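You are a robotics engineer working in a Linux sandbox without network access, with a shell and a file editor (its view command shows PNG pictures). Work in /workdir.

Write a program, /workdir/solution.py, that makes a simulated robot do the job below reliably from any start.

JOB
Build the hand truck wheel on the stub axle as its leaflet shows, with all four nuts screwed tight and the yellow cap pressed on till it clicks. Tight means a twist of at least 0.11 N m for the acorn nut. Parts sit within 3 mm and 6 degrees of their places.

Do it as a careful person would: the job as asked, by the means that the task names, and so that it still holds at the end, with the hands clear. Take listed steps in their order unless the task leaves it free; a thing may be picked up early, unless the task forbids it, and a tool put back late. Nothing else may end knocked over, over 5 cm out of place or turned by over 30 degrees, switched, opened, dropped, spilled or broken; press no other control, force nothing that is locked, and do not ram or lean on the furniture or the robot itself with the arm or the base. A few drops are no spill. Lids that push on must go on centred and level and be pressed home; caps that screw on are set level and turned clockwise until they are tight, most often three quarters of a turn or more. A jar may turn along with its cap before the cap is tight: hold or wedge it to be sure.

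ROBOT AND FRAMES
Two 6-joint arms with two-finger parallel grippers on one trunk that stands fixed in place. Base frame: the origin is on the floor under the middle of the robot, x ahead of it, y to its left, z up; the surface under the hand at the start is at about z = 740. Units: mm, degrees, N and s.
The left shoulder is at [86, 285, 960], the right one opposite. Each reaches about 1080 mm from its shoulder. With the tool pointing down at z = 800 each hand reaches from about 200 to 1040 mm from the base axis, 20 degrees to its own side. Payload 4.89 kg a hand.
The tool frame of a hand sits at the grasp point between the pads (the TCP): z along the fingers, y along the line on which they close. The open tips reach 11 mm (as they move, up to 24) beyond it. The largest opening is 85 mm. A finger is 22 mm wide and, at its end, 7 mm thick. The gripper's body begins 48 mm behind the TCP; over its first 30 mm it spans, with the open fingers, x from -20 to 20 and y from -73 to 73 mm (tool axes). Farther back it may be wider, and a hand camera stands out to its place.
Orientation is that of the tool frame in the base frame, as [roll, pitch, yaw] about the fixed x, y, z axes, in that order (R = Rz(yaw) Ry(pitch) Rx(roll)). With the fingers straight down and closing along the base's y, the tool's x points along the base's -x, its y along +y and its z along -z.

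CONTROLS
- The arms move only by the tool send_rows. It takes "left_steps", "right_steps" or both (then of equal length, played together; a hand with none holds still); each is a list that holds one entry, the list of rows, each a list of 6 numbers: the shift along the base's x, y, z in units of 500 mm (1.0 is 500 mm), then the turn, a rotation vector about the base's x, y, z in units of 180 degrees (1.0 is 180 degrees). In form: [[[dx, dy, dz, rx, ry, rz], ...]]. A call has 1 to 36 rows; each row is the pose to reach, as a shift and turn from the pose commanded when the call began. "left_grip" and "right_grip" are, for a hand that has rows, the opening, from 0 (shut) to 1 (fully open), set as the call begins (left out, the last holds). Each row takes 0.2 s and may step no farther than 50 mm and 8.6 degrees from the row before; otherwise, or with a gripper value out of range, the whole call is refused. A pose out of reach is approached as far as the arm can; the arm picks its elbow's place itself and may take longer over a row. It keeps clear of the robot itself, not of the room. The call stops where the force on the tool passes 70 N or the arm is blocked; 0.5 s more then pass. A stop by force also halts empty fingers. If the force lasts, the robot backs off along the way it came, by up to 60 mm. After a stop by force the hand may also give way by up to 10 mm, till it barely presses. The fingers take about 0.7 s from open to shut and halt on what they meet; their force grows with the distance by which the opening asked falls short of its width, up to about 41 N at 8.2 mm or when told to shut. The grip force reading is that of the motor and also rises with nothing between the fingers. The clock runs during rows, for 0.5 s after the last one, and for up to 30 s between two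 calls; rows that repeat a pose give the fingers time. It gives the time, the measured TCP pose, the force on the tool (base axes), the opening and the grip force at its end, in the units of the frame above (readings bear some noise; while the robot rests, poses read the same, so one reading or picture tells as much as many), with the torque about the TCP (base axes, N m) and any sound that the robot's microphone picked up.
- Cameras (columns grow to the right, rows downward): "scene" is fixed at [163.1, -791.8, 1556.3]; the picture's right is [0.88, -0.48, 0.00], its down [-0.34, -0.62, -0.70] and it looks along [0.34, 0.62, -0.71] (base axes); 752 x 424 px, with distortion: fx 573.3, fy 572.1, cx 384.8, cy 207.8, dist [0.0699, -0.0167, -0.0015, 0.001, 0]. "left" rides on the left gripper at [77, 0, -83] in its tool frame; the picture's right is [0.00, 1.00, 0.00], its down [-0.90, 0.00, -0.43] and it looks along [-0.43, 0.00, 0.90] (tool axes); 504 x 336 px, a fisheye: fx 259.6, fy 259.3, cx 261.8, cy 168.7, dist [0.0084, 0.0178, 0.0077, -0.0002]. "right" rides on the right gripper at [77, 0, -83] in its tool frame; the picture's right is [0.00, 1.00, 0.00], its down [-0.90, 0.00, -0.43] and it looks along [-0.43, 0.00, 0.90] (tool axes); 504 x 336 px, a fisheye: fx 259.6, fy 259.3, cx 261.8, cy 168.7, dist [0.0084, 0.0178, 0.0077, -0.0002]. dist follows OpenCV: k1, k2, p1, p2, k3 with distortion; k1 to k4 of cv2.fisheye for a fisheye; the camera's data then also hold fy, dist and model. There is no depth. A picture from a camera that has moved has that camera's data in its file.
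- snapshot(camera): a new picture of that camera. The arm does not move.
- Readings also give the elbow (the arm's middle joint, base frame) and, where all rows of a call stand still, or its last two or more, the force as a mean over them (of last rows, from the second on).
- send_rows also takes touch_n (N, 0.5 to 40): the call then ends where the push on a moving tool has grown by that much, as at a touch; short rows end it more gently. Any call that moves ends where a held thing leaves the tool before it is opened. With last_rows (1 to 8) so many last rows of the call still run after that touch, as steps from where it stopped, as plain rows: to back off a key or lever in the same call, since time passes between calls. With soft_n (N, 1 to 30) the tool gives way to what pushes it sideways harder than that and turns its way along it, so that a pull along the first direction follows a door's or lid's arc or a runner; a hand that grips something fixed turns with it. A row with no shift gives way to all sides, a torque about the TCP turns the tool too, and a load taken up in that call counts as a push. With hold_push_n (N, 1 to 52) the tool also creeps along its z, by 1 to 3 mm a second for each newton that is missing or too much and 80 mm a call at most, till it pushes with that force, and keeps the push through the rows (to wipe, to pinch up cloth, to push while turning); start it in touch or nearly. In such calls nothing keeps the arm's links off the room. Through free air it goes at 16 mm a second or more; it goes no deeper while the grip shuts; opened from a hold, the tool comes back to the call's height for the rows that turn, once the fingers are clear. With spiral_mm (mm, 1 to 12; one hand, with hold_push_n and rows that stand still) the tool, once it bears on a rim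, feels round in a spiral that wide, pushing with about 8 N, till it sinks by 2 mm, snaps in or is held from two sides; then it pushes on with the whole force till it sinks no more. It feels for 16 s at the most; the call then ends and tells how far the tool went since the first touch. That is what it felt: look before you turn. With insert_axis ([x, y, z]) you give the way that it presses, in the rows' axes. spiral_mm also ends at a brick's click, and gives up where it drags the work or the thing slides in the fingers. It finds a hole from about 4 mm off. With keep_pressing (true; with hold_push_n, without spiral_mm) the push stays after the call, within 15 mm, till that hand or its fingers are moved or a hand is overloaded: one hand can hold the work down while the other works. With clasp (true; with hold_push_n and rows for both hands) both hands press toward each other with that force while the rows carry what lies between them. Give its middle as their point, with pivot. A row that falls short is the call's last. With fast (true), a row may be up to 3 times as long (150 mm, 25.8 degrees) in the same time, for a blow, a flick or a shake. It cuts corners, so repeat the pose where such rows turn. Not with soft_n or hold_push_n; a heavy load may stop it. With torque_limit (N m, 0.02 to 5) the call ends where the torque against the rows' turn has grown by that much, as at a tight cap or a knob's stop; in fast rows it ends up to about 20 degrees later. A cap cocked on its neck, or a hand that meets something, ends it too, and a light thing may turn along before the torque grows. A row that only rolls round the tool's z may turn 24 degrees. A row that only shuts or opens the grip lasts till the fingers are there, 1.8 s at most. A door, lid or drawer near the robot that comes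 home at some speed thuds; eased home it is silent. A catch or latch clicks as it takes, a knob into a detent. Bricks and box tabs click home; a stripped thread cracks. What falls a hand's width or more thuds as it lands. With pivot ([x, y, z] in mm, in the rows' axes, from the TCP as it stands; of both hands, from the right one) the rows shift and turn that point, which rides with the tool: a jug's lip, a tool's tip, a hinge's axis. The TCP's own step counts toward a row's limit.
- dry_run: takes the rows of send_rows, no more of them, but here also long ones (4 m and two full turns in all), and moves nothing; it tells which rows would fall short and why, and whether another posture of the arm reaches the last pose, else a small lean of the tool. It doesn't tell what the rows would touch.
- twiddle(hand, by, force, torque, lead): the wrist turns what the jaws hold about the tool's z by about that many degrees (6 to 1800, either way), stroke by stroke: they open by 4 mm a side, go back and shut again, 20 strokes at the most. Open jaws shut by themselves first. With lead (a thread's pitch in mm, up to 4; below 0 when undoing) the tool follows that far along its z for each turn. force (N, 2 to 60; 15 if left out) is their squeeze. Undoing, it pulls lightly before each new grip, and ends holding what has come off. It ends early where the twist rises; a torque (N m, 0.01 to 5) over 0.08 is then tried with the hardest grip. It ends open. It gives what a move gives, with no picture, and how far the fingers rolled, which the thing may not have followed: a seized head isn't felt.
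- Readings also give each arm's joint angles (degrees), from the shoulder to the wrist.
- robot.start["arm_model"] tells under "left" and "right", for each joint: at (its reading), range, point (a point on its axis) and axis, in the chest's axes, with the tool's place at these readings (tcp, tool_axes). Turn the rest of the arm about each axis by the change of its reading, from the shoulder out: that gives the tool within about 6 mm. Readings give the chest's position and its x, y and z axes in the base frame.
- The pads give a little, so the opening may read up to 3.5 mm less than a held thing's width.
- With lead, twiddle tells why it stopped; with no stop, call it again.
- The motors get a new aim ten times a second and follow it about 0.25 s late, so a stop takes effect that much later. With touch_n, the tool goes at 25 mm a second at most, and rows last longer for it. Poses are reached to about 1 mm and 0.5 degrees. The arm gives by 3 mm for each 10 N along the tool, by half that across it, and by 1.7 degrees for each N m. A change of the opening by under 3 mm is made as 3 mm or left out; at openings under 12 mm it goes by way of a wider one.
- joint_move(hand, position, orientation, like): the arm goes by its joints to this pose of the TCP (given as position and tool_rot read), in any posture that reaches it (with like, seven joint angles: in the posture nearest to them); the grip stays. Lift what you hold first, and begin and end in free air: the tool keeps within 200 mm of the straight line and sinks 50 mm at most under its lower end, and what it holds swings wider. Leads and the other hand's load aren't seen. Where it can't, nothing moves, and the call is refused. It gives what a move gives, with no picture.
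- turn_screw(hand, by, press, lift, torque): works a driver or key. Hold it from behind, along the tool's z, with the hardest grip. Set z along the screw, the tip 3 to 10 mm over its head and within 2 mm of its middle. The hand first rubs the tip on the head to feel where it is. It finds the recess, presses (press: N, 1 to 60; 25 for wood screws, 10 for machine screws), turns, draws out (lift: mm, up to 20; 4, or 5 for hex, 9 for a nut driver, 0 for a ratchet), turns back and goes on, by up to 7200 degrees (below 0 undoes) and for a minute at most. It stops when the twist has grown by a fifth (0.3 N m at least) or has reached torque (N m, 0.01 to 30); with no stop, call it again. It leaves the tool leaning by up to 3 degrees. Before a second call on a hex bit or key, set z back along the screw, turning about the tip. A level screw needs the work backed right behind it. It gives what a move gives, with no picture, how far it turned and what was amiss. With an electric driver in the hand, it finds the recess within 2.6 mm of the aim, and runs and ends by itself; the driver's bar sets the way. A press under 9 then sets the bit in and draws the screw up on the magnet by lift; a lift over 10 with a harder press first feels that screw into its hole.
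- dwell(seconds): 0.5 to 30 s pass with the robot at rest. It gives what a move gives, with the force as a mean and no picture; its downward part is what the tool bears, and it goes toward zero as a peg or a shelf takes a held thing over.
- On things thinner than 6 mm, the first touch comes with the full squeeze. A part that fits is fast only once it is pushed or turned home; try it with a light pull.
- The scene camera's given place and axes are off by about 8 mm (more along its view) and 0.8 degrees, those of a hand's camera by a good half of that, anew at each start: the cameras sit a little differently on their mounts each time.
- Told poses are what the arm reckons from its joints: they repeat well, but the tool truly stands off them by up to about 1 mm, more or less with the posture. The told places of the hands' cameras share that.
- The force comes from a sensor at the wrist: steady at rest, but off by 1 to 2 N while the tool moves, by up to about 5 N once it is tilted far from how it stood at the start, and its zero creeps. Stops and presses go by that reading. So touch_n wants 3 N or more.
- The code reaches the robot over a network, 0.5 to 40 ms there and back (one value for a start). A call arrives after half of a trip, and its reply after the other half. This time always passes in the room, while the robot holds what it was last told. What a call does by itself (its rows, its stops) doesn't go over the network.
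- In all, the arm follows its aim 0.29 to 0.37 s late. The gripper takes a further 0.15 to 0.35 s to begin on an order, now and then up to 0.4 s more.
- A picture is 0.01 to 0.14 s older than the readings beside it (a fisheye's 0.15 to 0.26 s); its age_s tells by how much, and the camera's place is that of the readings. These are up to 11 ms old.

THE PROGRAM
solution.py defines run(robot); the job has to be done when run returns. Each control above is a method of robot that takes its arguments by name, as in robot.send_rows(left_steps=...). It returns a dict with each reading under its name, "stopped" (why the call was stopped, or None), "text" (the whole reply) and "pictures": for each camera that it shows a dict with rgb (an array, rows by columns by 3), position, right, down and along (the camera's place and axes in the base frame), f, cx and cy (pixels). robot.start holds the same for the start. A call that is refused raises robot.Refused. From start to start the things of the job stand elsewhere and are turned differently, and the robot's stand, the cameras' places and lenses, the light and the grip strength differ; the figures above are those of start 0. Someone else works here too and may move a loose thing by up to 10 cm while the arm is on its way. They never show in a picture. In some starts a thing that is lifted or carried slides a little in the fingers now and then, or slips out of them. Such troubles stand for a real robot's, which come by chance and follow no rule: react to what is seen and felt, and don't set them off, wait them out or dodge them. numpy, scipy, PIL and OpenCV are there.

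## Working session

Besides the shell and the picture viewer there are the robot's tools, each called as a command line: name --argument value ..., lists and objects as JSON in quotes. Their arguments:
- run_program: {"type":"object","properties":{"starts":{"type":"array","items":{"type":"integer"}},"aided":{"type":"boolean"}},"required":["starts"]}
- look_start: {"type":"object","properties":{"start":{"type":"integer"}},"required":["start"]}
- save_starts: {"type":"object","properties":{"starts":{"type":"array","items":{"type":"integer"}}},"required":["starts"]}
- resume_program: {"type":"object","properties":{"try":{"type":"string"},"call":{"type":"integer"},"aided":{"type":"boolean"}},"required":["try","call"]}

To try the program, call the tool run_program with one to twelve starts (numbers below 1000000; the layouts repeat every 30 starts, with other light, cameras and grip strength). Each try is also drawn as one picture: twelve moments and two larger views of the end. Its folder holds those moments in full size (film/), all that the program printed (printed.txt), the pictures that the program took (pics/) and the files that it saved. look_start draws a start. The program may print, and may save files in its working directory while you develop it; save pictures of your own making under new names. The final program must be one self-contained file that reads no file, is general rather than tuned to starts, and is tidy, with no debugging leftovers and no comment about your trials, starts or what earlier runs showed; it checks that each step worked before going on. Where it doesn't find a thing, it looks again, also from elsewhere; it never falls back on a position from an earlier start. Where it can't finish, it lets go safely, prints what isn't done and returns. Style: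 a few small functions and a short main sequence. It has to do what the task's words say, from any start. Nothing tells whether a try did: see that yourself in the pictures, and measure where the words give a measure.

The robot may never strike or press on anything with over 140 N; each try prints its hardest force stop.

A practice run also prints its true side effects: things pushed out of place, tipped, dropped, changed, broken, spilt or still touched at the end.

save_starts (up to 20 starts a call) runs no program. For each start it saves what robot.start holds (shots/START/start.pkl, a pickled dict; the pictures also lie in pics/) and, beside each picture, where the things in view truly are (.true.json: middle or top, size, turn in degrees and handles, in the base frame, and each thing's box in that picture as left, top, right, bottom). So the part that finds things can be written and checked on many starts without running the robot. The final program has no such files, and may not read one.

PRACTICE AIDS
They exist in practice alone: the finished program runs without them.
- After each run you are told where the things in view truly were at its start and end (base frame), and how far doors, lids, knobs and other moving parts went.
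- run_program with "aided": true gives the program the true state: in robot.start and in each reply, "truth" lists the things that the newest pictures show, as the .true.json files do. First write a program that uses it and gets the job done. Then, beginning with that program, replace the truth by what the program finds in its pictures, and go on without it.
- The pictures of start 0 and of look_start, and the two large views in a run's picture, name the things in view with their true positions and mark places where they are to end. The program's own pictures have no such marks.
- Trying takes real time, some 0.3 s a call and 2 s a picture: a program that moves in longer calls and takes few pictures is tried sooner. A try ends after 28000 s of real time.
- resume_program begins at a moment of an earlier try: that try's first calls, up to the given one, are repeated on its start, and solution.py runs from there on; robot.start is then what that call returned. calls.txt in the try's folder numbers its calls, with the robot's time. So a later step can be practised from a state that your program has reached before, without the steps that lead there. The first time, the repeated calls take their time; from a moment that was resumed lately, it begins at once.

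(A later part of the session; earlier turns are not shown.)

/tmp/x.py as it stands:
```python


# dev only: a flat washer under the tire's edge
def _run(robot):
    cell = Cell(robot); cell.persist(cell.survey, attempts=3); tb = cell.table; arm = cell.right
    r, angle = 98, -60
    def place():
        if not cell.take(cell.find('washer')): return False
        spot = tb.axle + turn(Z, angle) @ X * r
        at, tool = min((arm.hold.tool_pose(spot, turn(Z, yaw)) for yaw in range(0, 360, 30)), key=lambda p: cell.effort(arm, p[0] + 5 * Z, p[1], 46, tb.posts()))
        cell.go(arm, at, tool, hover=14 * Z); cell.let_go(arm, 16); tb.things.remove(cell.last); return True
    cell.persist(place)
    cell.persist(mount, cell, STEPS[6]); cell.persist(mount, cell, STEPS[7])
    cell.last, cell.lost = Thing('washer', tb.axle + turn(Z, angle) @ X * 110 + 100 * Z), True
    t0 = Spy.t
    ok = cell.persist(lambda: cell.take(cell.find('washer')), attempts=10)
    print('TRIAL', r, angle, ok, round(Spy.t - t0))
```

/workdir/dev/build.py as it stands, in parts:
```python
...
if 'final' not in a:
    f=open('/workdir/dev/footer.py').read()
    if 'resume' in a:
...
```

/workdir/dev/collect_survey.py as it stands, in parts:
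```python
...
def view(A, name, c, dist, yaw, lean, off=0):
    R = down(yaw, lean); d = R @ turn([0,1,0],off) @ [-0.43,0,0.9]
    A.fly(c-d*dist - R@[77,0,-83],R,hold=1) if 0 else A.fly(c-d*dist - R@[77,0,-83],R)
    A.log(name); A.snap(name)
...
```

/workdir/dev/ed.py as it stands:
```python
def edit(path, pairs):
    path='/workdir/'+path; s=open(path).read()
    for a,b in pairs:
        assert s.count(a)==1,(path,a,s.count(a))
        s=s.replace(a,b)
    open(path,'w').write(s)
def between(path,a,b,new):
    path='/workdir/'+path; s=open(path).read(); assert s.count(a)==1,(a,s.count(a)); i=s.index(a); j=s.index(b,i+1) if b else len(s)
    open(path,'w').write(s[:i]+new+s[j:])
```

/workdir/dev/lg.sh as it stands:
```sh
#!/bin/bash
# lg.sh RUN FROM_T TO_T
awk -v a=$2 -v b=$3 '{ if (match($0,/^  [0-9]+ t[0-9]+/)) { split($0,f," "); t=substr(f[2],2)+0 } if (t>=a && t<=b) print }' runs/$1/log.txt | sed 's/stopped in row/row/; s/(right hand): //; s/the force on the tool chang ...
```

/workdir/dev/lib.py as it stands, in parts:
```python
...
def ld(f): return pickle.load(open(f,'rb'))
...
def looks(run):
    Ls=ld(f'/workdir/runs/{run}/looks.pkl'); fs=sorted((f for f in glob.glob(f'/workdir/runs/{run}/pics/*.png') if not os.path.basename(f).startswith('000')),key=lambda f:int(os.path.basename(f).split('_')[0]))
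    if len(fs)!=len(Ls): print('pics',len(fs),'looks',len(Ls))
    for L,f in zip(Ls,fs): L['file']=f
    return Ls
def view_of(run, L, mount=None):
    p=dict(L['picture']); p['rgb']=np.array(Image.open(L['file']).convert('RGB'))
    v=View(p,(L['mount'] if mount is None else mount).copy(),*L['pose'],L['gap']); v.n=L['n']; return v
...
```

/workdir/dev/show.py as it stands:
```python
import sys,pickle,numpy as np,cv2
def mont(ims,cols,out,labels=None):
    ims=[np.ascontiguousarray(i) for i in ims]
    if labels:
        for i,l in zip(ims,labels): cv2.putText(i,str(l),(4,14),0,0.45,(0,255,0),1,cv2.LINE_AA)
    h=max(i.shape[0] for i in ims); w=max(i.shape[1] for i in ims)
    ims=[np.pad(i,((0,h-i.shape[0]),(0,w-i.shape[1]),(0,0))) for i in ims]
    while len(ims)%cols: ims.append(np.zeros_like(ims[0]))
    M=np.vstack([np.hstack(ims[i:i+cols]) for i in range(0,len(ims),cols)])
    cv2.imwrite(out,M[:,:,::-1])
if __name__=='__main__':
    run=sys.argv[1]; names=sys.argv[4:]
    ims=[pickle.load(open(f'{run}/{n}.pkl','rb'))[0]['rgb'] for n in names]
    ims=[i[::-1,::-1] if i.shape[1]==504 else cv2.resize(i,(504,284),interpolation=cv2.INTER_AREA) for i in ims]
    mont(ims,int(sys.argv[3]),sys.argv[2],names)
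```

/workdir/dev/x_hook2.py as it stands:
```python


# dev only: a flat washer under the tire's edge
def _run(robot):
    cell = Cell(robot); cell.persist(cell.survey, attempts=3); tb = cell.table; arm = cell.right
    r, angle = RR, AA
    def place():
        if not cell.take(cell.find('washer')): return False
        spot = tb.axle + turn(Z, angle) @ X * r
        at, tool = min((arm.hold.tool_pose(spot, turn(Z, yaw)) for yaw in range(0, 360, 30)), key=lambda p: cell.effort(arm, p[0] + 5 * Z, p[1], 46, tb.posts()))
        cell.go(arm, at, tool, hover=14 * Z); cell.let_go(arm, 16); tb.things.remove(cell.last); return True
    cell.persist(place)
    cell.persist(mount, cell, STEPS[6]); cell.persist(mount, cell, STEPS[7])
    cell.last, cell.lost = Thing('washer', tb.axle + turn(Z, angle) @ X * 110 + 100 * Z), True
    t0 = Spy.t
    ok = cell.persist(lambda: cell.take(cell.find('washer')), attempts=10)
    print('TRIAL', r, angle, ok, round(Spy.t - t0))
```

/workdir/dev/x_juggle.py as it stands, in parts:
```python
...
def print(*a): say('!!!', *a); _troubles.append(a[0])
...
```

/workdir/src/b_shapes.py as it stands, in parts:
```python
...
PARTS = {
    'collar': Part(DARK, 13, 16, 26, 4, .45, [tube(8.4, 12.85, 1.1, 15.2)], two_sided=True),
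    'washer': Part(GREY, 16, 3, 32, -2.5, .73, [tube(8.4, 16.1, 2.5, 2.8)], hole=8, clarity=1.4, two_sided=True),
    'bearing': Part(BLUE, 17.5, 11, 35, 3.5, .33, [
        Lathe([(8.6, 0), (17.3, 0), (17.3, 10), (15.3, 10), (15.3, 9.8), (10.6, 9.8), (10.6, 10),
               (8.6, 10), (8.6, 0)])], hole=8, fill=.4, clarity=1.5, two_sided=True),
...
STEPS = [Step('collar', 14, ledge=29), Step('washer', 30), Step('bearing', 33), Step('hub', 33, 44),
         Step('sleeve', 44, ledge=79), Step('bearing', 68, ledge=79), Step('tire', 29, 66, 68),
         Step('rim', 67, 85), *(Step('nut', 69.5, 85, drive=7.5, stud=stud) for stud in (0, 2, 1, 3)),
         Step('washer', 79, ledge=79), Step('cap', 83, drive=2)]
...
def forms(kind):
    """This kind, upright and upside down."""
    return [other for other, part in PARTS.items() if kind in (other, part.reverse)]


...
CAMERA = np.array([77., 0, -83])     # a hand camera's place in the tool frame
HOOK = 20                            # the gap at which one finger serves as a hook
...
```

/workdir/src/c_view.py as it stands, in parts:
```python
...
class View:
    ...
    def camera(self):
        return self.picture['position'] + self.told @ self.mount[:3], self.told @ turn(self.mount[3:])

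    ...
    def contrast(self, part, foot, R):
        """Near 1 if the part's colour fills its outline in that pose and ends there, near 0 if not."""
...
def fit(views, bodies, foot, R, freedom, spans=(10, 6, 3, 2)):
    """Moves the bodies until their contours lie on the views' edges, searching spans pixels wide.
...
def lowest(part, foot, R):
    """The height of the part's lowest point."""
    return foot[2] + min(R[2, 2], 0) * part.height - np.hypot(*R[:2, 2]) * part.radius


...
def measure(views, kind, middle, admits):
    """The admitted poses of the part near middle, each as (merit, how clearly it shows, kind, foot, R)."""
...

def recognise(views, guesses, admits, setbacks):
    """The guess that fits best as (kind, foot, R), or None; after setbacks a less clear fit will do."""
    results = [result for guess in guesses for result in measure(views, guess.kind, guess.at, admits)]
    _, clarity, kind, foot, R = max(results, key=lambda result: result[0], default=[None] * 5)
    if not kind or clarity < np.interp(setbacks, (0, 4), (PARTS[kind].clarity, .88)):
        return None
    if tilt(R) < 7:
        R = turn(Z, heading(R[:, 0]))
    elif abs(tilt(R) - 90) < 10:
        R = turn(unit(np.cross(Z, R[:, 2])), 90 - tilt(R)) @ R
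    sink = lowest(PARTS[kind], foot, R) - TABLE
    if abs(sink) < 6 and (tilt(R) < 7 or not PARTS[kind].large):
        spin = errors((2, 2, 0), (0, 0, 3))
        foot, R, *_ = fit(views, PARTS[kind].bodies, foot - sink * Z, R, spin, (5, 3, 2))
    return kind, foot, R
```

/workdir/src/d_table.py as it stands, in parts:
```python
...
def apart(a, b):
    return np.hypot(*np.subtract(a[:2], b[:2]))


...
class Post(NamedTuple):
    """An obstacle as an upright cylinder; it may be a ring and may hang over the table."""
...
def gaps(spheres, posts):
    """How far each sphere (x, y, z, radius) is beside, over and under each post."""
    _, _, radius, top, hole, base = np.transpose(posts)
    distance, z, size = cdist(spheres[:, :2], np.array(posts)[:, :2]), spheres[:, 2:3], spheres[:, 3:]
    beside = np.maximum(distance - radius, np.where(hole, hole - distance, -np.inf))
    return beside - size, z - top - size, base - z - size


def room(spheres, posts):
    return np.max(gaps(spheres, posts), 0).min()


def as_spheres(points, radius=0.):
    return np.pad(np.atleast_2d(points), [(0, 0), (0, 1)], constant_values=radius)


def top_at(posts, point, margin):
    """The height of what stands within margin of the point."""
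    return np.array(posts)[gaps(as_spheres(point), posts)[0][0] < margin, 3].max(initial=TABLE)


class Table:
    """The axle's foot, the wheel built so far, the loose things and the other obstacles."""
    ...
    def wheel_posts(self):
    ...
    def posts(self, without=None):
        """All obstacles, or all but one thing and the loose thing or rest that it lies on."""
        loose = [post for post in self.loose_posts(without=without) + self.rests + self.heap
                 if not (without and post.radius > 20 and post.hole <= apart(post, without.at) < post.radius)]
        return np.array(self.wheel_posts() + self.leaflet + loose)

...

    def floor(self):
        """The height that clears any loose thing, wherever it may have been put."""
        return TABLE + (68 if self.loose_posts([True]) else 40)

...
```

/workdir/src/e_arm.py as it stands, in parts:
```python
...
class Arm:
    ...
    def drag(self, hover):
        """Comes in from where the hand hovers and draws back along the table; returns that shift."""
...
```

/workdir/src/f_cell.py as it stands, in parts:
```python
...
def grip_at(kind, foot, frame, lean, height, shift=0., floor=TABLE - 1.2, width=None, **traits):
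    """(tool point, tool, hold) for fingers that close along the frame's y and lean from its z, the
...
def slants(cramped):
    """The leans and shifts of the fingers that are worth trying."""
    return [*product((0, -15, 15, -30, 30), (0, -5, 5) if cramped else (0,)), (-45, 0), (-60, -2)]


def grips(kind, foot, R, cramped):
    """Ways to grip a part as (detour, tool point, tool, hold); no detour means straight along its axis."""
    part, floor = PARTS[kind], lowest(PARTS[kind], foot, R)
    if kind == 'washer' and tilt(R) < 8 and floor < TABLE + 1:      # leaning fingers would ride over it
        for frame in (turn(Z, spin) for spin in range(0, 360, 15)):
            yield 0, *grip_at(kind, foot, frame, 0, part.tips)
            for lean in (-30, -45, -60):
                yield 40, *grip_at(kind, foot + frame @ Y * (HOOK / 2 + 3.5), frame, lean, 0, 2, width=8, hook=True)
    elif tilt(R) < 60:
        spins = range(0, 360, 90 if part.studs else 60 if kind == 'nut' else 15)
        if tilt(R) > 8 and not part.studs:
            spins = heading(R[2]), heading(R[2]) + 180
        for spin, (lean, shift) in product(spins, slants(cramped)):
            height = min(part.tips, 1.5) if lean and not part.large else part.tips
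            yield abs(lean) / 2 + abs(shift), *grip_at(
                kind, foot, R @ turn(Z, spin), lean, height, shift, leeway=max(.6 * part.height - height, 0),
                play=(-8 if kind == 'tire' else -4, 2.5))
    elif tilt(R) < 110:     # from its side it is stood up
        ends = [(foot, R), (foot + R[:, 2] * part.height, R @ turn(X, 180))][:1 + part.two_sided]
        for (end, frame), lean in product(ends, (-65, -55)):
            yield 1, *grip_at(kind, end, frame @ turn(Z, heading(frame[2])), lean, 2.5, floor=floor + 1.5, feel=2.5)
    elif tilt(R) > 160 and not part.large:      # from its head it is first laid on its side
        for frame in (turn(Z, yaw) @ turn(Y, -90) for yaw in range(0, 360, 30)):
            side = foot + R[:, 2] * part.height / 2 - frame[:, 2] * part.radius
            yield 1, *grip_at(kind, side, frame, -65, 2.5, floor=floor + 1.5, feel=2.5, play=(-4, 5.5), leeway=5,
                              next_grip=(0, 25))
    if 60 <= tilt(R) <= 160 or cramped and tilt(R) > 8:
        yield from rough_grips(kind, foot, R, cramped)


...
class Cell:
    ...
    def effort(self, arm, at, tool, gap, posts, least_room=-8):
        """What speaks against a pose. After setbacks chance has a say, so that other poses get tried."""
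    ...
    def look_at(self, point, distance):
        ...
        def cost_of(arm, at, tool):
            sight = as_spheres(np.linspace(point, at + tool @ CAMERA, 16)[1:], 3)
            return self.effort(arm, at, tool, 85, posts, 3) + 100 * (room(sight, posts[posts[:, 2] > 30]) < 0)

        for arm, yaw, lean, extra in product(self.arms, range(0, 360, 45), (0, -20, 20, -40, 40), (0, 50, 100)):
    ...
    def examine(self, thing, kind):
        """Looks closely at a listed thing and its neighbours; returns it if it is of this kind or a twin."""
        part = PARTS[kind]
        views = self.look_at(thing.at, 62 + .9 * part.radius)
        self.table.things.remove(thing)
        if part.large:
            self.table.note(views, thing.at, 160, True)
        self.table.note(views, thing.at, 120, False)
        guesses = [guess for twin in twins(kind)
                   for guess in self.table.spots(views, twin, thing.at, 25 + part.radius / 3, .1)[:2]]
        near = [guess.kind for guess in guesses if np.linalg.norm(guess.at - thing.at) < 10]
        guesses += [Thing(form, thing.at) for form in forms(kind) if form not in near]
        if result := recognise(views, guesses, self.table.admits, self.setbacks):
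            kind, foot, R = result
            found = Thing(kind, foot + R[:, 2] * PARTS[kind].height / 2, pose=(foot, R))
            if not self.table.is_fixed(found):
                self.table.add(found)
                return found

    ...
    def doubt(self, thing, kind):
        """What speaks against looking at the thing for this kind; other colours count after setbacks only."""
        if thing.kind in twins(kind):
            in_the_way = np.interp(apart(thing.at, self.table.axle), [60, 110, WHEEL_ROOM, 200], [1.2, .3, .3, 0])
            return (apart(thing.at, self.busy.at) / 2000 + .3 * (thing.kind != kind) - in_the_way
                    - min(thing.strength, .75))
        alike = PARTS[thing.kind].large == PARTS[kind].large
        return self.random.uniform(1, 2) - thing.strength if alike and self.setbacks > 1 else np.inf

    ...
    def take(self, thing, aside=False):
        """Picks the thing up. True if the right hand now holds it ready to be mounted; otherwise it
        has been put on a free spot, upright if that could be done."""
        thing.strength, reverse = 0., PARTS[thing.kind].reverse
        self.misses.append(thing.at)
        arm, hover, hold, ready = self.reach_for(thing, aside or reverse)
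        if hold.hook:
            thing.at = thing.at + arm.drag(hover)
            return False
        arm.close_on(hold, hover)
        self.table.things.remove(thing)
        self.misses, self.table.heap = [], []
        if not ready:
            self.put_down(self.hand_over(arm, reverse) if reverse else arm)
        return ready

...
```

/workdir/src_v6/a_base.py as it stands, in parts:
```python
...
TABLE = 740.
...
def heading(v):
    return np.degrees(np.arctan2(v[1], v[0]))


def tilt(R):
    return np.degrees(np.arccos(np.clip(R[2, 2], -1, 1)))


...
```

```bash
cd /workdir && cat > /tmp/e.py <<'EOF'
import sys; sys.path.insert(0,'/workdir/dev')
from ed import *
between('src/f_cell.py',"def grips(kind, foot, R, cramped):","    elif tilt(R) < 110:",'''def hooks(foot):
    """Ways to set one finger into a washer's hole."""
    for frame, lean in product((turn(Z, spin) for spin in range(0, 360, 15)), (-30, -45, -60)):
        beside = foot + frame @ Y * (HOOK / 2 + 3.5)
        yield 40, *grip_at('washer', beside, frame, lean, 0, 2, width=8, leeway=1, hook=True)


def grips(kind, foot, R, cramped):
    """Ways to grip a part as (detour, tool point, tool, hold); no detour means straight along its axis."""
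    part, floor = PARTS[kind], lowest(PARTS[kind], foot, R)
    flat = kind == 'washer' and tilt(R) < 30 and floor < TABLE + 9      # leaning fingers would ride over it
    if flat:
        yield from hooks(foot)
    if tilt(R) < 60:
        spins = range(0, 360, 90 if part.studs else 60 if kind == 'nut' else 15)
        if tilt(R) > 8 and not part.studs:
            spins = heading(R[2]), heading(R[2]) + 180
        for spin, (lean, shift) in product(spins, [(0, 0)] if flat else slants(cramped)):
            height = min(part.tips, 1.5) if lean and not part.large else part.tips
            yield abs(lean) / 2 + abs(shift), *grip_at(
                kind, foot, R @ turn(Z, spin), lean, height, shift, leeway=max(.6 * part.height - height, 0),
                play=(-8 if kind == 'tire' else -4, 2.5))
''')
edit('src/f_cell.py',[("            thing.at = thing.at + arm.drag(hover)\n","            thing.at, thing.strength = thing.at + arm.drag(hover), 1.\n"),
("""            return (apart(thing.at, self.busy.at) / 2000 + .3 * (thing.kind != kind) - in_the_way
                    - min(thing.strength, .75))
""","""            unlike = (thing.kind not in forms(kind)) * (1 if thing.pose else .3)
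            return apart(thing.at, self.busy.at) / 2000 + unlike - in_the_way - min(thing.strength, .75)
""")])
EOF
python3 /tmp/e.py; awk 'length>120{print FILENAME": "FNR}' src/*.py; sed 's/RR, AA/88, -95/' dev/x_hook2.py > /tmp/x.py; python3 dev/build.py resume runs/028_start94 278 extra /tmp/x.py
```

```text
1635 lines
```

resume_program --try "runs/028_start94" --call 278 --aided true

```text
start 94: the program ran to its end; ended at 1197 s after 709 calls; force stops 0; side effects: none; picture: runs/040_start94/film.png
truly, at the start (base frame, mm): axle collar middle [725.0, -155.0, 748.0], turned -173.0 degrees; axle washer middle [780.0, -378.0, 755.0], turned -90.0 degrees; ball bearing middle [730.0, -293.0, 745.0], turned 157.0 degrees; wheel hub middle [508.0, -297.0, 766.0], turned -78.0 degrees; spacer sleeve middle [749.0, -209.0, 752.0], turned 83.0 degrees; ball bearing middle [680.0, -414.0, 745.0], turned 143.0 degrees; foam tire middle [454.0, -20.0, 766.0], turned 174.0 degrees; rim plate middle [517.0, -519.0, 746.0], turned -5.0 degrees; axle washer middle [780.0, -442.0, 755.0], turned -90.0 degrees; acorn nut middle [680.0, -95.0, 747.0], turned -126.0 degrees; acorn nut middle [867.0, 112.0, 747.0], turned 99.0 degrees; acorn nut middle [705.0, 121.0, 747.0], turned 68.0 degrees; acorn nut middle [550.0, 135.0, 747.0], turned 38.0 degrees; axle cap middle [642.0, -327.0, 751.0], turned -140.0 degrees
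truly, at the end (base frame, mm): wheel hub middle [615.0, -199.0, 799.0], turned -89.0 degrees; ball bearing middle [615.0, -200.0, 813.0], turned 151.0 degrees; foam tire middle [615.0, -198.0, 795.0], turned 127.0 degrees; rim plate middle [616.0, -199.0, 813.0], turned 0.0 degrees; axle washer middle [607.0, -285.0, 741.0], turned 112.0 degrees; acorn nut middle [779.0, -75.0, 747.0], turned -120.0 degrees; acorn nut middle [867.0, 112.0, 747.0], turned 99.0 degrees; acorn nut middle [705.0, 121.0, 747.0], turned 68.0 degrees; acorn nut middle [550.0, 135.0, 747.0], turned 38.0 degrees; axle cap middle [555.0, -399.0, 751.0], turned -111.0 degrees; wheel leaflet middle [952.0, -177.0, 873.0], turned -88.0 degrees; filter cover middle [590.0, 710.0, 773.0], turned -90.0 degrees
[487] no washer found
[564] no washer found
[662] no washer found
[771] no washer found
[883] no washer found
[987] no washer found
[1057] the fingers missed the washer
[1069] the fingers met something over the washer
[1171] no washer found
[1197] the fingers missed the washer
[1197] TRIAL 88 -95 False 773
```

```bash
cd /workdir && bash dev/lg.sh 040_start94 425 1200 150 | grep -v 'look_at.spin\|go.travel\|nut c\[' | grep -v 'EXAMINE \(nut\|collar\|cap\)' | awk '!/MEASURE/ || /washer c\[ 6[01]/' | head -90
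```

```text
 FIT match #330 moved [0.15 0.24 0.  ] turned [0. 0. 0.] len 262 sharp 2.14 (([ 614.73, -199.38,  773.  ]), (-0.4), ([615.0, -200.0, 799.0], 0.0))
 WHEEL #330 True [ 614.73 -199.38  740.  ] yaw -0.4 ([615.0, -200.0, 799.0], 0.0)
 FIT height_over_seat #330 moved [ 0.07 -0.25  1.22] turned [-0.1  -0.13 -0.02] len 1896 sharp 1.85 rim c[ 614.78 -199.63  814.22] tilt 0.2 yaw -0.4 d
==== <lambda> () call 330 t425 nut[779. -75.]1.00 nut[547. 136.]0.95 nut[703. 122.]0.92 nut[865. 114.]0.81 cap[ 553. -398.]0.99 collar[ 675. -191.]0.6
EXAMINE washer [ 575.79 -266.4   819.5 ] 0.20 for washer
 MEASURE #346 merit 4.5 clarity 0.63 washer c[ 606.39 -284.19  743.22] tilt 0.0 yaw 0.0 dir -180 | err [-0.61  0.81  2.22] true tilt 0 yaw 112.0
!!! no washer found
!!! no washer found
EXAMINE washer [ 573.38 -262.82  819.5 ] 0.29 for washer
EXAMINE washer [ 605.75 -287.58  741.5 ] 0.51 for washer
 MEASURE #467 merit 6.1 clarity 0.74 washer c[ 607.18 -283.94  740.93] tilt 0.0 yaw 0.0 dir -180 | err [ 0.18  1.06 -0.07] true tilt 0 yaw 112.0
EXAMINE washer [ 653.38 -140.82  825.5 ] 0.19 for washer
!!! no washer found
EXAMINE washer [ 573.38 -262.82  819.5 ] 0.29 for washer
EXAMINE washer [ 604.31 -286.7   741.5 ] 0.45 for washer
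 MEASURE #556 merit 6.7 clarity 0.77 washer c[ 606.67 -284.12  742.46] tilt 0.0 yaw -0.0 dir -180 | err [-0.33  0.88  1.46] true tilt 0 yaw 112.0
EXAMINE washer [ 653.38 -140.82  825.5 ] 0.19 for washer
!!! no washer found
EXAMINE washer [ 607.27 -286.82  741.5 ] 0.63 for washer
 MEASURE #643 merit 5.7 clarity 0.71 washer c[ 606.32 -284.16  742.13] tilt 0.0 yaw 0.1 dir -180 | err [-0.68  0.84  1.13] true tilt 0 yaw 112.0
EXAMINE washer [ 581.27 -278.82  753.5 ] 0.57 for washer
 MEASURE #648 merit 6.2 clarity 0.75 washer c[ 606.29 -283.26  740.87] tilt 0.0 yaw -0.0 dir -180 | err [-0.71  1.74 -0.13] true tilt 0 yaw 112.0
EXAMINE washer [ 657.38 -138.82  819.5 ] 0.21 for washer
EXAMINE washer [ 559.27 -272.82  765.5 ] 0.41 for washer
!!! no washer found
EXAMINE washer [ 573.38 -262.82  819.5 ] 0.33 for washer
EXAMINE washer [ 655.38 -138.82  819.5 ] 0.20 for washer
EXAMINE washer [ 616.49 -297.46  759.5 ] 0.34 for washer
 MEASURE #746 merit 6.3 clarity 0.73 washer c[ 606.92 -284.42  742.27] tilt 0.0 yaw 0.0 dir -180 | err [-0.08  0.58  1.27] true tilt 0 yaw 112.0
 MEASURE #752 merit 6.9 clarity 0.79 washer c[ 606.5  -284.91  742.92] tilt 0.0 yaw -0.0 dir -180 | err [-0.5   0.09  1.92] true tilt 0 yaw 112.0
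!!! no washer found
EXAMINE washer [ 573.38 -262.82  819.5 ] 0.30 for washer
EXAMINE washer [ 653.38 -140.82  825.5 ] 0.18 for washer
EXAMINE washer [ 605.97 -287.5   741.5 ] 0.21 for washer
 MEASURE #836 merit 5.7 clarity 0.76 washer c[ 606.87 -285.37  742.76] tilt 7.2 yaw 120.2 dir -56 | err [-0.13 -0.37  1.76] true tilt 0 yaw 112.0
 FIT recognise #865 moved [1.66 0.03 0.  ] turned [ 0.   -0.   -0.14] len 304 sharp 1.92 washer c[ 874.6  -396.77  756.  ] tilt 90.0 yaw -178.7 dir -8
TAKE washer [ 874.6  -396.77  756.  ] aside=False
  868 t1053 r close_on.lower 8 {'touch_n': 6} p[ 875.3 -417.7  767. ] F[ 1.1 -0.2 -1. ] Tz0.1 gap51.3 q[-16, 59, 58, 109, 66, -109]   
  869 t1055 r close_on.grip 1 {'grip': 0} p[ 875.3 -417.7  767.1] F[ 1.  0. -1.] Tz0.1 gap0.0 q[-16, 59, 58, 109, 66, -109]   
  870 t1057 r close_on.grip 1 {'grip': 51} p[ 875.3 -417.7  767.1] F[ 0.9 -0.2 -1.1] Tz0.09 gap51.7 q[-16, 59, 58, 109, 66, -109]   
!!! the fingers missed the washer
EXAMINE washer [ 874.6  -396.77  756.  ] 0.00 for washer
 FIT recognise #876 moved [-2.13  0.01  0.  ] turned [-0.    0.   -0.46] len 392 sharp 1.46 washer c[ 872.69 -397.05  756.  ] tilt 90.0 yaw -0.8 dir -
TAKE washer [ 872.69 -397.05  756.  ] aside=False
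  880 t1069 r close_on.lower 8 {'touch_n': 6} p[ 871.9 -400.2  792.8] F[-2.8 -0.6  1. ] Tz0.08 gap46.4 q[-13, 55, 61, 113, 75, 78] row 3 TOUCH   
!!! the fingers met something over the washer
EXAMINE washer [ 872.69 -397.05  756.  ] 0.00 for washer
 MEASURE #902 merit 6.6 clarity 0.77 washer c[ 606.45 -284.34  742.5 ] tilt 0.0 yaw 0.0 dir -180 | err [-0.55  0.66  1.5 ] true tilt 0 yaw 112.0
 MEASURE #902 merit 6.5 clarity 0.76 washer c[ 606.32 -284.76  743.31] tilt 0.0 yaw -0.0 dir -180 | err [-0.68  0.24  2.31] true tilt 0 yaw 112.0
 MEASURE #907 merit 4.6 clarity 0.64 washer c[ 605.84 -284.71  744.81] tilt 0.0 yaw 0.0 dir -180 | err [-1.16  0.29  3.81] true tilt 0 yaw 112.0
!!! no washer found
EXAMINE washer [ 605.67 -285.58  741.5 ] 0.61 for washer
 MEASURE #976 merit 7.3 clarity 0.80 washer c[ 606.22 -284.02  742.8 ] tilt 0.0 yaw 0.1 dir -180 | err [-0.78  0.98  1.8 ] true tilt 0 yaw 112.0
EXAMINE washer [ 581.67 -279.58  753.5 ] 0.55 for washer
 MEASURE #981 merit 5.2 clarity 0.73 washer c[ 604.76 -289.05  828.2 ] tilt 22.1 yaw 91.5 dir -86 | err [-2.24 -4.05 87.2 ] true tilt 0 yaw 112.0
 MEASURE #981 merit 10.2 clarity 0.94 washer c[ 619.09 -276.04  820.69] tilt 0.0 yaw 0.0 dir -180 | err [12.09  8.96 79.69] true tilt 0 yaw 112.0
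TAKE washer [ 619.09 -276.04  820.69] aside=False
  985 t1194 r close_on.lower 8 {'touch_n': 6} p[ 619.6 -275.8  840.8] F[0.3 0.1 0.2] Tz-0.01 gap50.9 q[1, 24, 109, 133, 90, -149]   
  986 t1195 r close_on.grip 1 {'grip': 0} p[ 619.9 -276.6  841.7] F[ 0.5 -2.5  3. ] Tz-0.02 gap0.0 q[1, 24, 108, 133, 90, -149]   
  987 t1197 r close_on.grip 1 {'grip': 51} p[ 619.2 -276.4  840.5] F[ 0.5 -0.2 -0.2] Tz-0.01 gap50.9 q[1, 24, 108, 132, 90, -149]   
!!! the fingers missed the washer
!!! TRIAL 88 -95 False 773
```

```bash
cd /workdir && cat dev/lib.py | head -60; cat dev/t_exam.py
```

```text
import glob,pickle,sys,time,re,os
for _f in sorted(glob.glob('/workdir/src/[a-y]_*.py')): exec(compile(open(_f).read(),_f,'exec'))
sys.path.insert(0,'/workdir/dev')
from show import mont
np.set_printoptions(suppress=True,precision=2,linewidth=200)
def ld(f): return pickle.load(open(f,'rb'))
def overlay(v,bodies,foot,R,size=300,half=None):
    eye,_=v.camera(); P,_=contour(bodies,(eye-foot)@R); q=v.pixels(P@R.T+foot)
    c=(q.min(0)+q.max(0))/2; h=half or np.abs(q-c).max()*1.3; k=size/2/h
    A=np.array([[k,0,size/2-k*c[0]],[0,k,size/2-k*c[1]]])
    im=cv2.warpAffine(v.picture['rgb'],A,(size,size),flags=cv2.INTER_CUBIC)
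    for w in q: cv2.circle(im,tuple(int(round(a)) for a in A@[*w,1]),1 if size>250 else 0,(0,255,0),-1)
    return im[::-1,::-1]
CAL=ld('/workdir/out/cal.pkl')
KIND={'collar':'collar','washer':'washer','bearing':'bearing','hub':'hub','sleeve':'sleeve','tire':'tire','plate':'rim','nut':'nut','cap':'cap'}
def truth_pose(t):
    k=KIND[t['name'].split()[-1]]; c=np.array(t['centre'],float)
    if t['tilt']<10: R=turn(Z,t['yaw'])
    elif k=='nut': R=turn(Z,t['yaw']+90)@turn(Y,-90)
    else: R=turn(Y,-t['tilt'])
    return c-R[:,2]*t['size'][2]/2,R
def pairs(kinds=None):
    for f in sorted(glob.glob('/workdir/runs/013_start*/*_a.pkl')):
        run='runs/'+f.split('/')[-2]; tag=f.split('/')[-1][:-6]; k=KIND[re.sub(r'\d','',tag)]
        if kinds and k not in kinds: continue
        m=CAL[run,'left' if k=='nut' else 'right'].copy()
        (pa,ra),(pb,rb)=ld(f),ld(f[:-5]+'b.pkl')
        c=np.array(pb['position'])+150*np.array(pb['along'])
        ts=[t for t in rb['truth'] if KIND.get(t['name'].split()[-1])==k]
        t=min(ts,key=lambda t:np.linalg.norm(t['centre']-c))
        yield run,tag,k,[V(pa,m),V(pb,m)],t

CAMAX=Rotation.from_matrix(np.array([[0,1,0],[-.9,0,-.43],[-.43,0,.9]]).T).as_matrix()
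def toolpose(p):
    A=np.column_stack([p[a] for a in ('right','down','along')]); R=Rotation.from_matrix(A@CAMAX.T).as_matrix()
    return np.array(p['position'])-R@[77,0,-83],R
def V(p,m,gap=85): return View(p,m,*toolpose(p),gap)
SHAPES={k:p.bodies for k,p in PARTS.items()}; SHAPES['stand']=STAND
from PIL import Image
def looks(run):
    Ls=ld(f'/workdir/runs/{run}/looks.pkl'); fs=sorted((f for f in glob.glob(f'/workdir/runs/{run}/pics/*.png') if not os.path.basename(f).startswith('000')),key=lambda f:int(os.path.basename(f).split('_')[0]))
    if len(fs)!=len(Ls): print('pics',len(fs),'looks',len(Ls))
    for L,f in zip(Ls,fs): L['file']=f
    return Ls
def view_of(run, L, mount=None):
    p=dict(L['picture']); p['rgb']=np.array(Image.open(L['file']).convert('RGB'))
    v=View(p,(L['mount'] if mount is None else mount).copy(),*L['pose'],L['gap']); v.n=L['n']; return v
def mounts(run): 
    s=ld(f'/workdir/runs/{run}/states.pkl'); s=s[min(s)]; return dict(right=s['arms'][0][0],left=s['arms'][1][0]),s
# re-runs examine on the labelled set: t_exam.py [easy|hard|none] [every N] [-v] [RUN:N ..]
import sys; sys.path.insert(0,'/workdir/dev')
from lib import *
from multiprocessing import Pool
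def table_of(c):
    s=c['state']; tb=Table(s['axle']); tb.wheel,tb.wheel_yaw,tb.leaflet,tb.rests,tb.mounted=s['wheel'],s['wheel_yaw'],[Post(*p) for p in s['leaflet']],[Post(*p) for p in s['rests']],STEPS[:s['done']]
    tb.things=[Thing(*t) for t in s['things']]
    if c['yaw']: tb.wheel,tb.wheel_yaw=c['yaw']
    return tb
def kind_of(t): return KIND.get(t['name'].split()[-1])
def loose(c,r=30):
    ax=c['state']['axle']; out=[]
    for t in c['truth']:
        d=apart(t['centre'],ax); k=kind_of(t); level=t['tilt']<3 or t['tilt']>177
        if k not in twins(c['kind']) or apart(t['centre'],c['at'])>r+PARTS[c['kind']].radius/3 or d<3 and level: continue
        hub=[h for h in c['truth'] if kind_of(h)=='hub']
        if k=='nut' and level and abs(d-38)<2 and hub and abs((heading(t['centre']-ax)-hub[0]['yaw'])%90-45)<4: continue
        out.append(t)
    return out
def group(c):
    ts=loose(c,22)
    if not loose(c,45): return 'none'
    if not ts: return 'edge'
    return 'hard' if c['state']['done']>3 and apart(ts[0]['centre'],c['state']['axle'])<125 or ts[0]['centre'][2]>772 else 'easy'
class Stub(Cell):
    def __init__(s,tb,views): s.table,s.views,s.setbacks=tb,views,0
    def look_at(s,*a): return s.views
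def one(c):
    cv2.setNumThreads(1)
    tb=table_of(c); th=Thing(c['kind'],c['at']); tb.things.append(th); t0=time.process_time()
    r=Stub(tb,[view_of(c['run'],L) for L in c['two']]).examine(th,c['kind']); dt=time.process_time()-t0
    ts=loose(c,45); t=min(ts,key=lambda t:np.linalg.norm(t['centre']-(r.at if r else c['at'])),default=None)
    if not r: res='ok' if not t else 'miss'
    elif not t or np.linalg.norm(r.at-t['centre'])>12: res='false'
    elif kind_of(t)!=r.kind: res='kind'
    else:
        a=tilt(r.pose[1]); good=abs(a-t['tilt'])<13 or PARTS[r.kind].two_sided and abs(180-a-t['tilt'])<13
        res='ok' if good and np.linalg.norm(r.at-t['centre'])<3 else 'pose'
    ax=c['state']['axle']; f=lambda p:'%d,%d,%d'%tuple(np.round(p))
    return group(c),res,dt,f"{c['run'][1:3]}_{c['run'][9:]}:{c['n']} {c['kind']}@{f(c['at'])} -> {r and f'{r.kind} {f(r.at)} t{tilt(r.pose[1]):.0f}'} | {t and f'{kind_of(t)} '+f(t['centre'])+' t%d r%d'%(t['tilt'],apart(t['centre'],ax))}"
SET=ld('/workdir/out/examset.pkl')
def pick(name):
    run,n=name.split(':'); return next(c for c in SET if f"{c['run'][1:3]}_{c['run'][9:]}"==run and c['n']==int(n))
if __name__=='__main__':
    a=sys.argv[1:]; C=[pick(x) for x in a if ':' in x] or [c for c in SET if group(c) in a]
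    if 'every' in a: C=C[::int(a[a.index('every')+1])]
    with Pool(2) as p: R=p.map(one,C,4)
    from collections import Counter
    for g,res,dt,s in R:
        if res!='ok' and '-q' not in a or '-v' in a: print(g,res,s)
    print(sorted(Counter(r[:2] for r in R).items()),'cpu %.2f'%np.mean([r[2] for r in R]))
```

```bash
cd /workdir && cat > /tmp/v.py <<'EOF'
import sys; sys.path.insert(0,'/workdir/dev')
from lib import *
Ls=looks('040_start94')
ims=[]
for n in (467,643,976):
    for L in Ls:
        if L['n'] in (n,n-2): ims.append(np.array(Image.open(L['file']).convert('RGB'))[::-1,::-1])
Image.fromarray(np.vstack([np.hstack(ims[i:i+2]) for i in (0,2,4)])).save('/workdir/out/v.png')
EOF
python3 /tmp/v.py
```

```text
pics 237 looks 236
```

View /workdir/out/v.png

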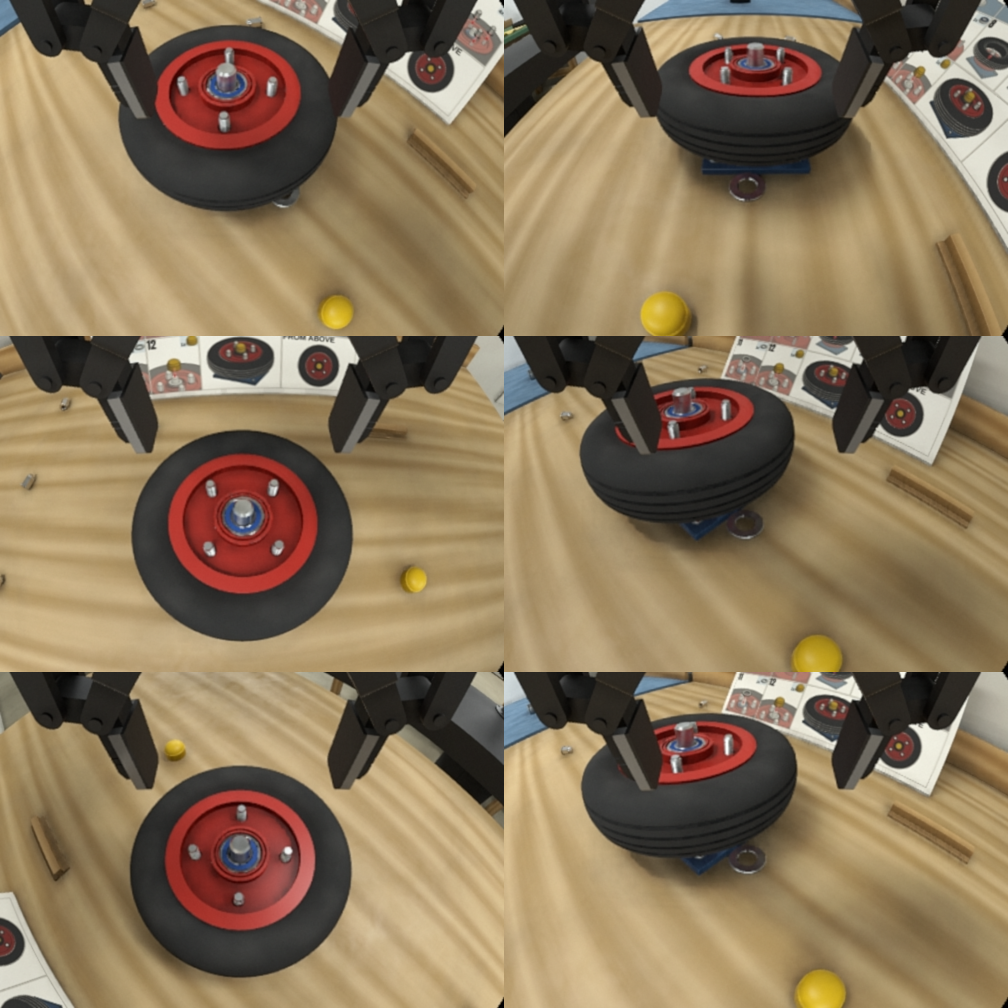

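```bash
cd /workdir && cp -r src src_v7 && cat > /tmp/e.py <<'EOF'
import sys; sys.path.insert(0,'/workdir/dev')
from ed import *
edit('src/d_table.py',[("""    return np.max(gaps(spheres, posts), 0).min()
""","""    return np.max(gaps(spheres, posts), 0).min(initial=np.inf)
"""),
("""def top_at(posts, point, margin):""",'''def is_hidden(point, eye, posts):
    """Whether one of the wide posts is in the line of sight."""
    return room(as_spheres(np.linspace(point, eye, 16)[1:], 3), posts[posts[:, 2] > 30]) < 0


def top_at(posts, point, margin):'''),
("""    def floor(self):""",'''    def showing(self, point, views):
        """The views in which the wheel does not hide the point, if there are any."""
        wheel = np.array(self.wheel_posts())
        return [view for view in views if not is_hidden(point, view.camera()[0], wheel)] or views

    def floor(self):''')])
edit('src/f_cell.py',[("""            sight = as_spheres(np.linspace(point, at + tool @ CAMERA, 16)[1:], 3)
            return self.effort(arm, at, tool, 85, posts, 3) + 100 * (room(sight, posts[posts[:, 2] > 30]) < 0)
""","""            return self.effort(arm, at, tool, 85, posts, 3) + 100 * is_hidden(point, at + tool @ CAMERA, posts)
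"""),("recognise(views, guesses, self.table.admits, self.setbacks)","recognise(views, guesses, self.table, self.setbacks)")])
edit('src/c_view.py',[("def recognise(views, guesses, admits, setbacks):","def recognise(views, guesses, table, setbacks):"),
("""    results = [result for guess in guesses for result in measure(views, guess.kind, guess.at, admits)]
""","""    results = [result for guess in guesses
               for result in measure(table.showing(guess.at, views), guess.kind, guess.at, table.admits)]
"""),
("fit(views, PARTS[kind].bodies, foot - sink * Z, R, spin, (5, 3, 2))","fit(table.showing(foot, views), PARTS[kind].bodies, foot - sink * Z, R, spin, (5, 3, 2))")])
EOF
python3 /tmp/e.py; awk 'length>120{print FILENAME": "FNR}' src/*.py
cat > /tmp/v.py <<'EOF'
import sys; sys.path.insert(0,'/workdir/dev')
from lib import *
run='040_start94'
Ls=ld(f'/workdir/runs/{run}/looks.pkl'); fs=sorted((f for f in glob.glob(f'/workdir/runs/{run}/pics/*.png') if not os.path.basename(f).startswith('000')),key=lambda f:int(os.path.basename(f).split('_')[0]))
print(fs[:4],[L['n'] for L in Ls[:4]])
for L,f in zip(Ls,fs[1:]): L['file']=f
s=ld(f'/workdir/runs/{run}/states.pkl'); s=s[max(s)]
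tb=Table(s['axle']); tb.wheel,tb.wheel_yaw,tb.leaflet,tb.rests,tb.mounted=s['wheel'],s['wheel_yaw'],[Post(*p) for p in s['leaflet']],[Post(*p) for p in s['rests']],STEPS[:s['done']]
for n in (467,556,643,648,746,836,976):
    vs=[view_of(run,L) for L in Ls if L['n'] in (n,n-2)]
    at=np.array([606.,-286,741.5]); sh=tb.showing(at,vs)
    r=max(measure(sh,'washer',at,tb.admits),key=lambda r:r[0],default=None)
    print(n,len(vs),len(sh), r and (round(r[0],1),round(r[1],2),r[3],round(tilt(r[4])),[round(v.contrast(PARTS['washer'],r[3],r[4]),2) for v in sh]))
EOF
python3 /tmp/v.py
```

```text
['/workdir/runs/040_start94/pics/317_right.png', '/workdir/runs/040_start94/pics/320_right.png', '/workdir/runs/040_start94/pics/322_right.png', '/workdir/runs/040_start94/pics/335_right.png'] [281, 283, 295, 297]
467 2 2 (np.float64(6.1), np.float64(0.74), array([ 607.19, -283.9 ,  739.37]), 0, [np.float32(-0.02), np.float32(0.18)])
556 2 2 (np.float64(6.7), np.float64(0.77), array([ 606.68, -284.13,  740.96]), 0, [np.float32(0.14), np.float32(0.02)])
643 2 2 (np.float64(5.7), np.float64(0.71), array([ 606.33, -284.12,  740.57]), 0, [np.float32(0.04), np.float32(0.09)])
648 2 2 (np.float64(6.2), np.float64(0.75), array([ 606.26, -283.19,  739.3 ]), 0, [np.float32(0.07), np.float32(0.02)])
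746 2 1 (np.float64(4.4), np.float64(0.76), array([ 607.18, -283.14,  739.06]), 4, [np.float32(0.03)])
836 2 2 (np.float64(5.7), np.float64(0.76), array([ 606.94, -285.42,  741.28]), 7, [np.float32(0.24), np.float32(0.02)])
976 2 2 (np.float64(7.2), np.float64(0.8), array([ 606.24, -284.  ,  741.26]), 0, [np.float32(0.11), np.float32(0.07)])
```

```bash
cd /workdir && time python3 dev/t_exam.py hard -q; mv src src_tmp; cp -r src_v7 src; python3 dev/t_exam.py hard -q; rm -r src; mv src_tmp src
```

```text
[(('hard', 'false'), 1), (('hard', 'kind'), 3), (('hard', 'miss'), 50), (('hard', 'ok'), 214), (('hard', 'pose'), 27)] cpu 1.99
[(('hard', 'false'), 1), (('hard', 'kind'), 2), (('hard', 'miss'), 52), (('hard', 'ok'), 213), (('hard', 'pose'), 27)] cpu 1.85
real	4m59.367s
user	9m49.211s
sys	0m1.114s
```

```bash
cd /workdir && rm -r src && cp -r src_v7 src && sed -i 's/return np.max(gaps(spheres, posts), 0).min()$/return np.max(gaps(spheres, posts), 0).min(initial=np.inf)/' src/d_table.py && grep -n 'initial=np.inf' src/*.py && cp src/d_table.py src_v7/ && python3 dev/build.py
```

```text
src/d_table.py:51:    return np.max(gaps(spheres, posts), 0).min(initial=np.inf)
1618 lines
```

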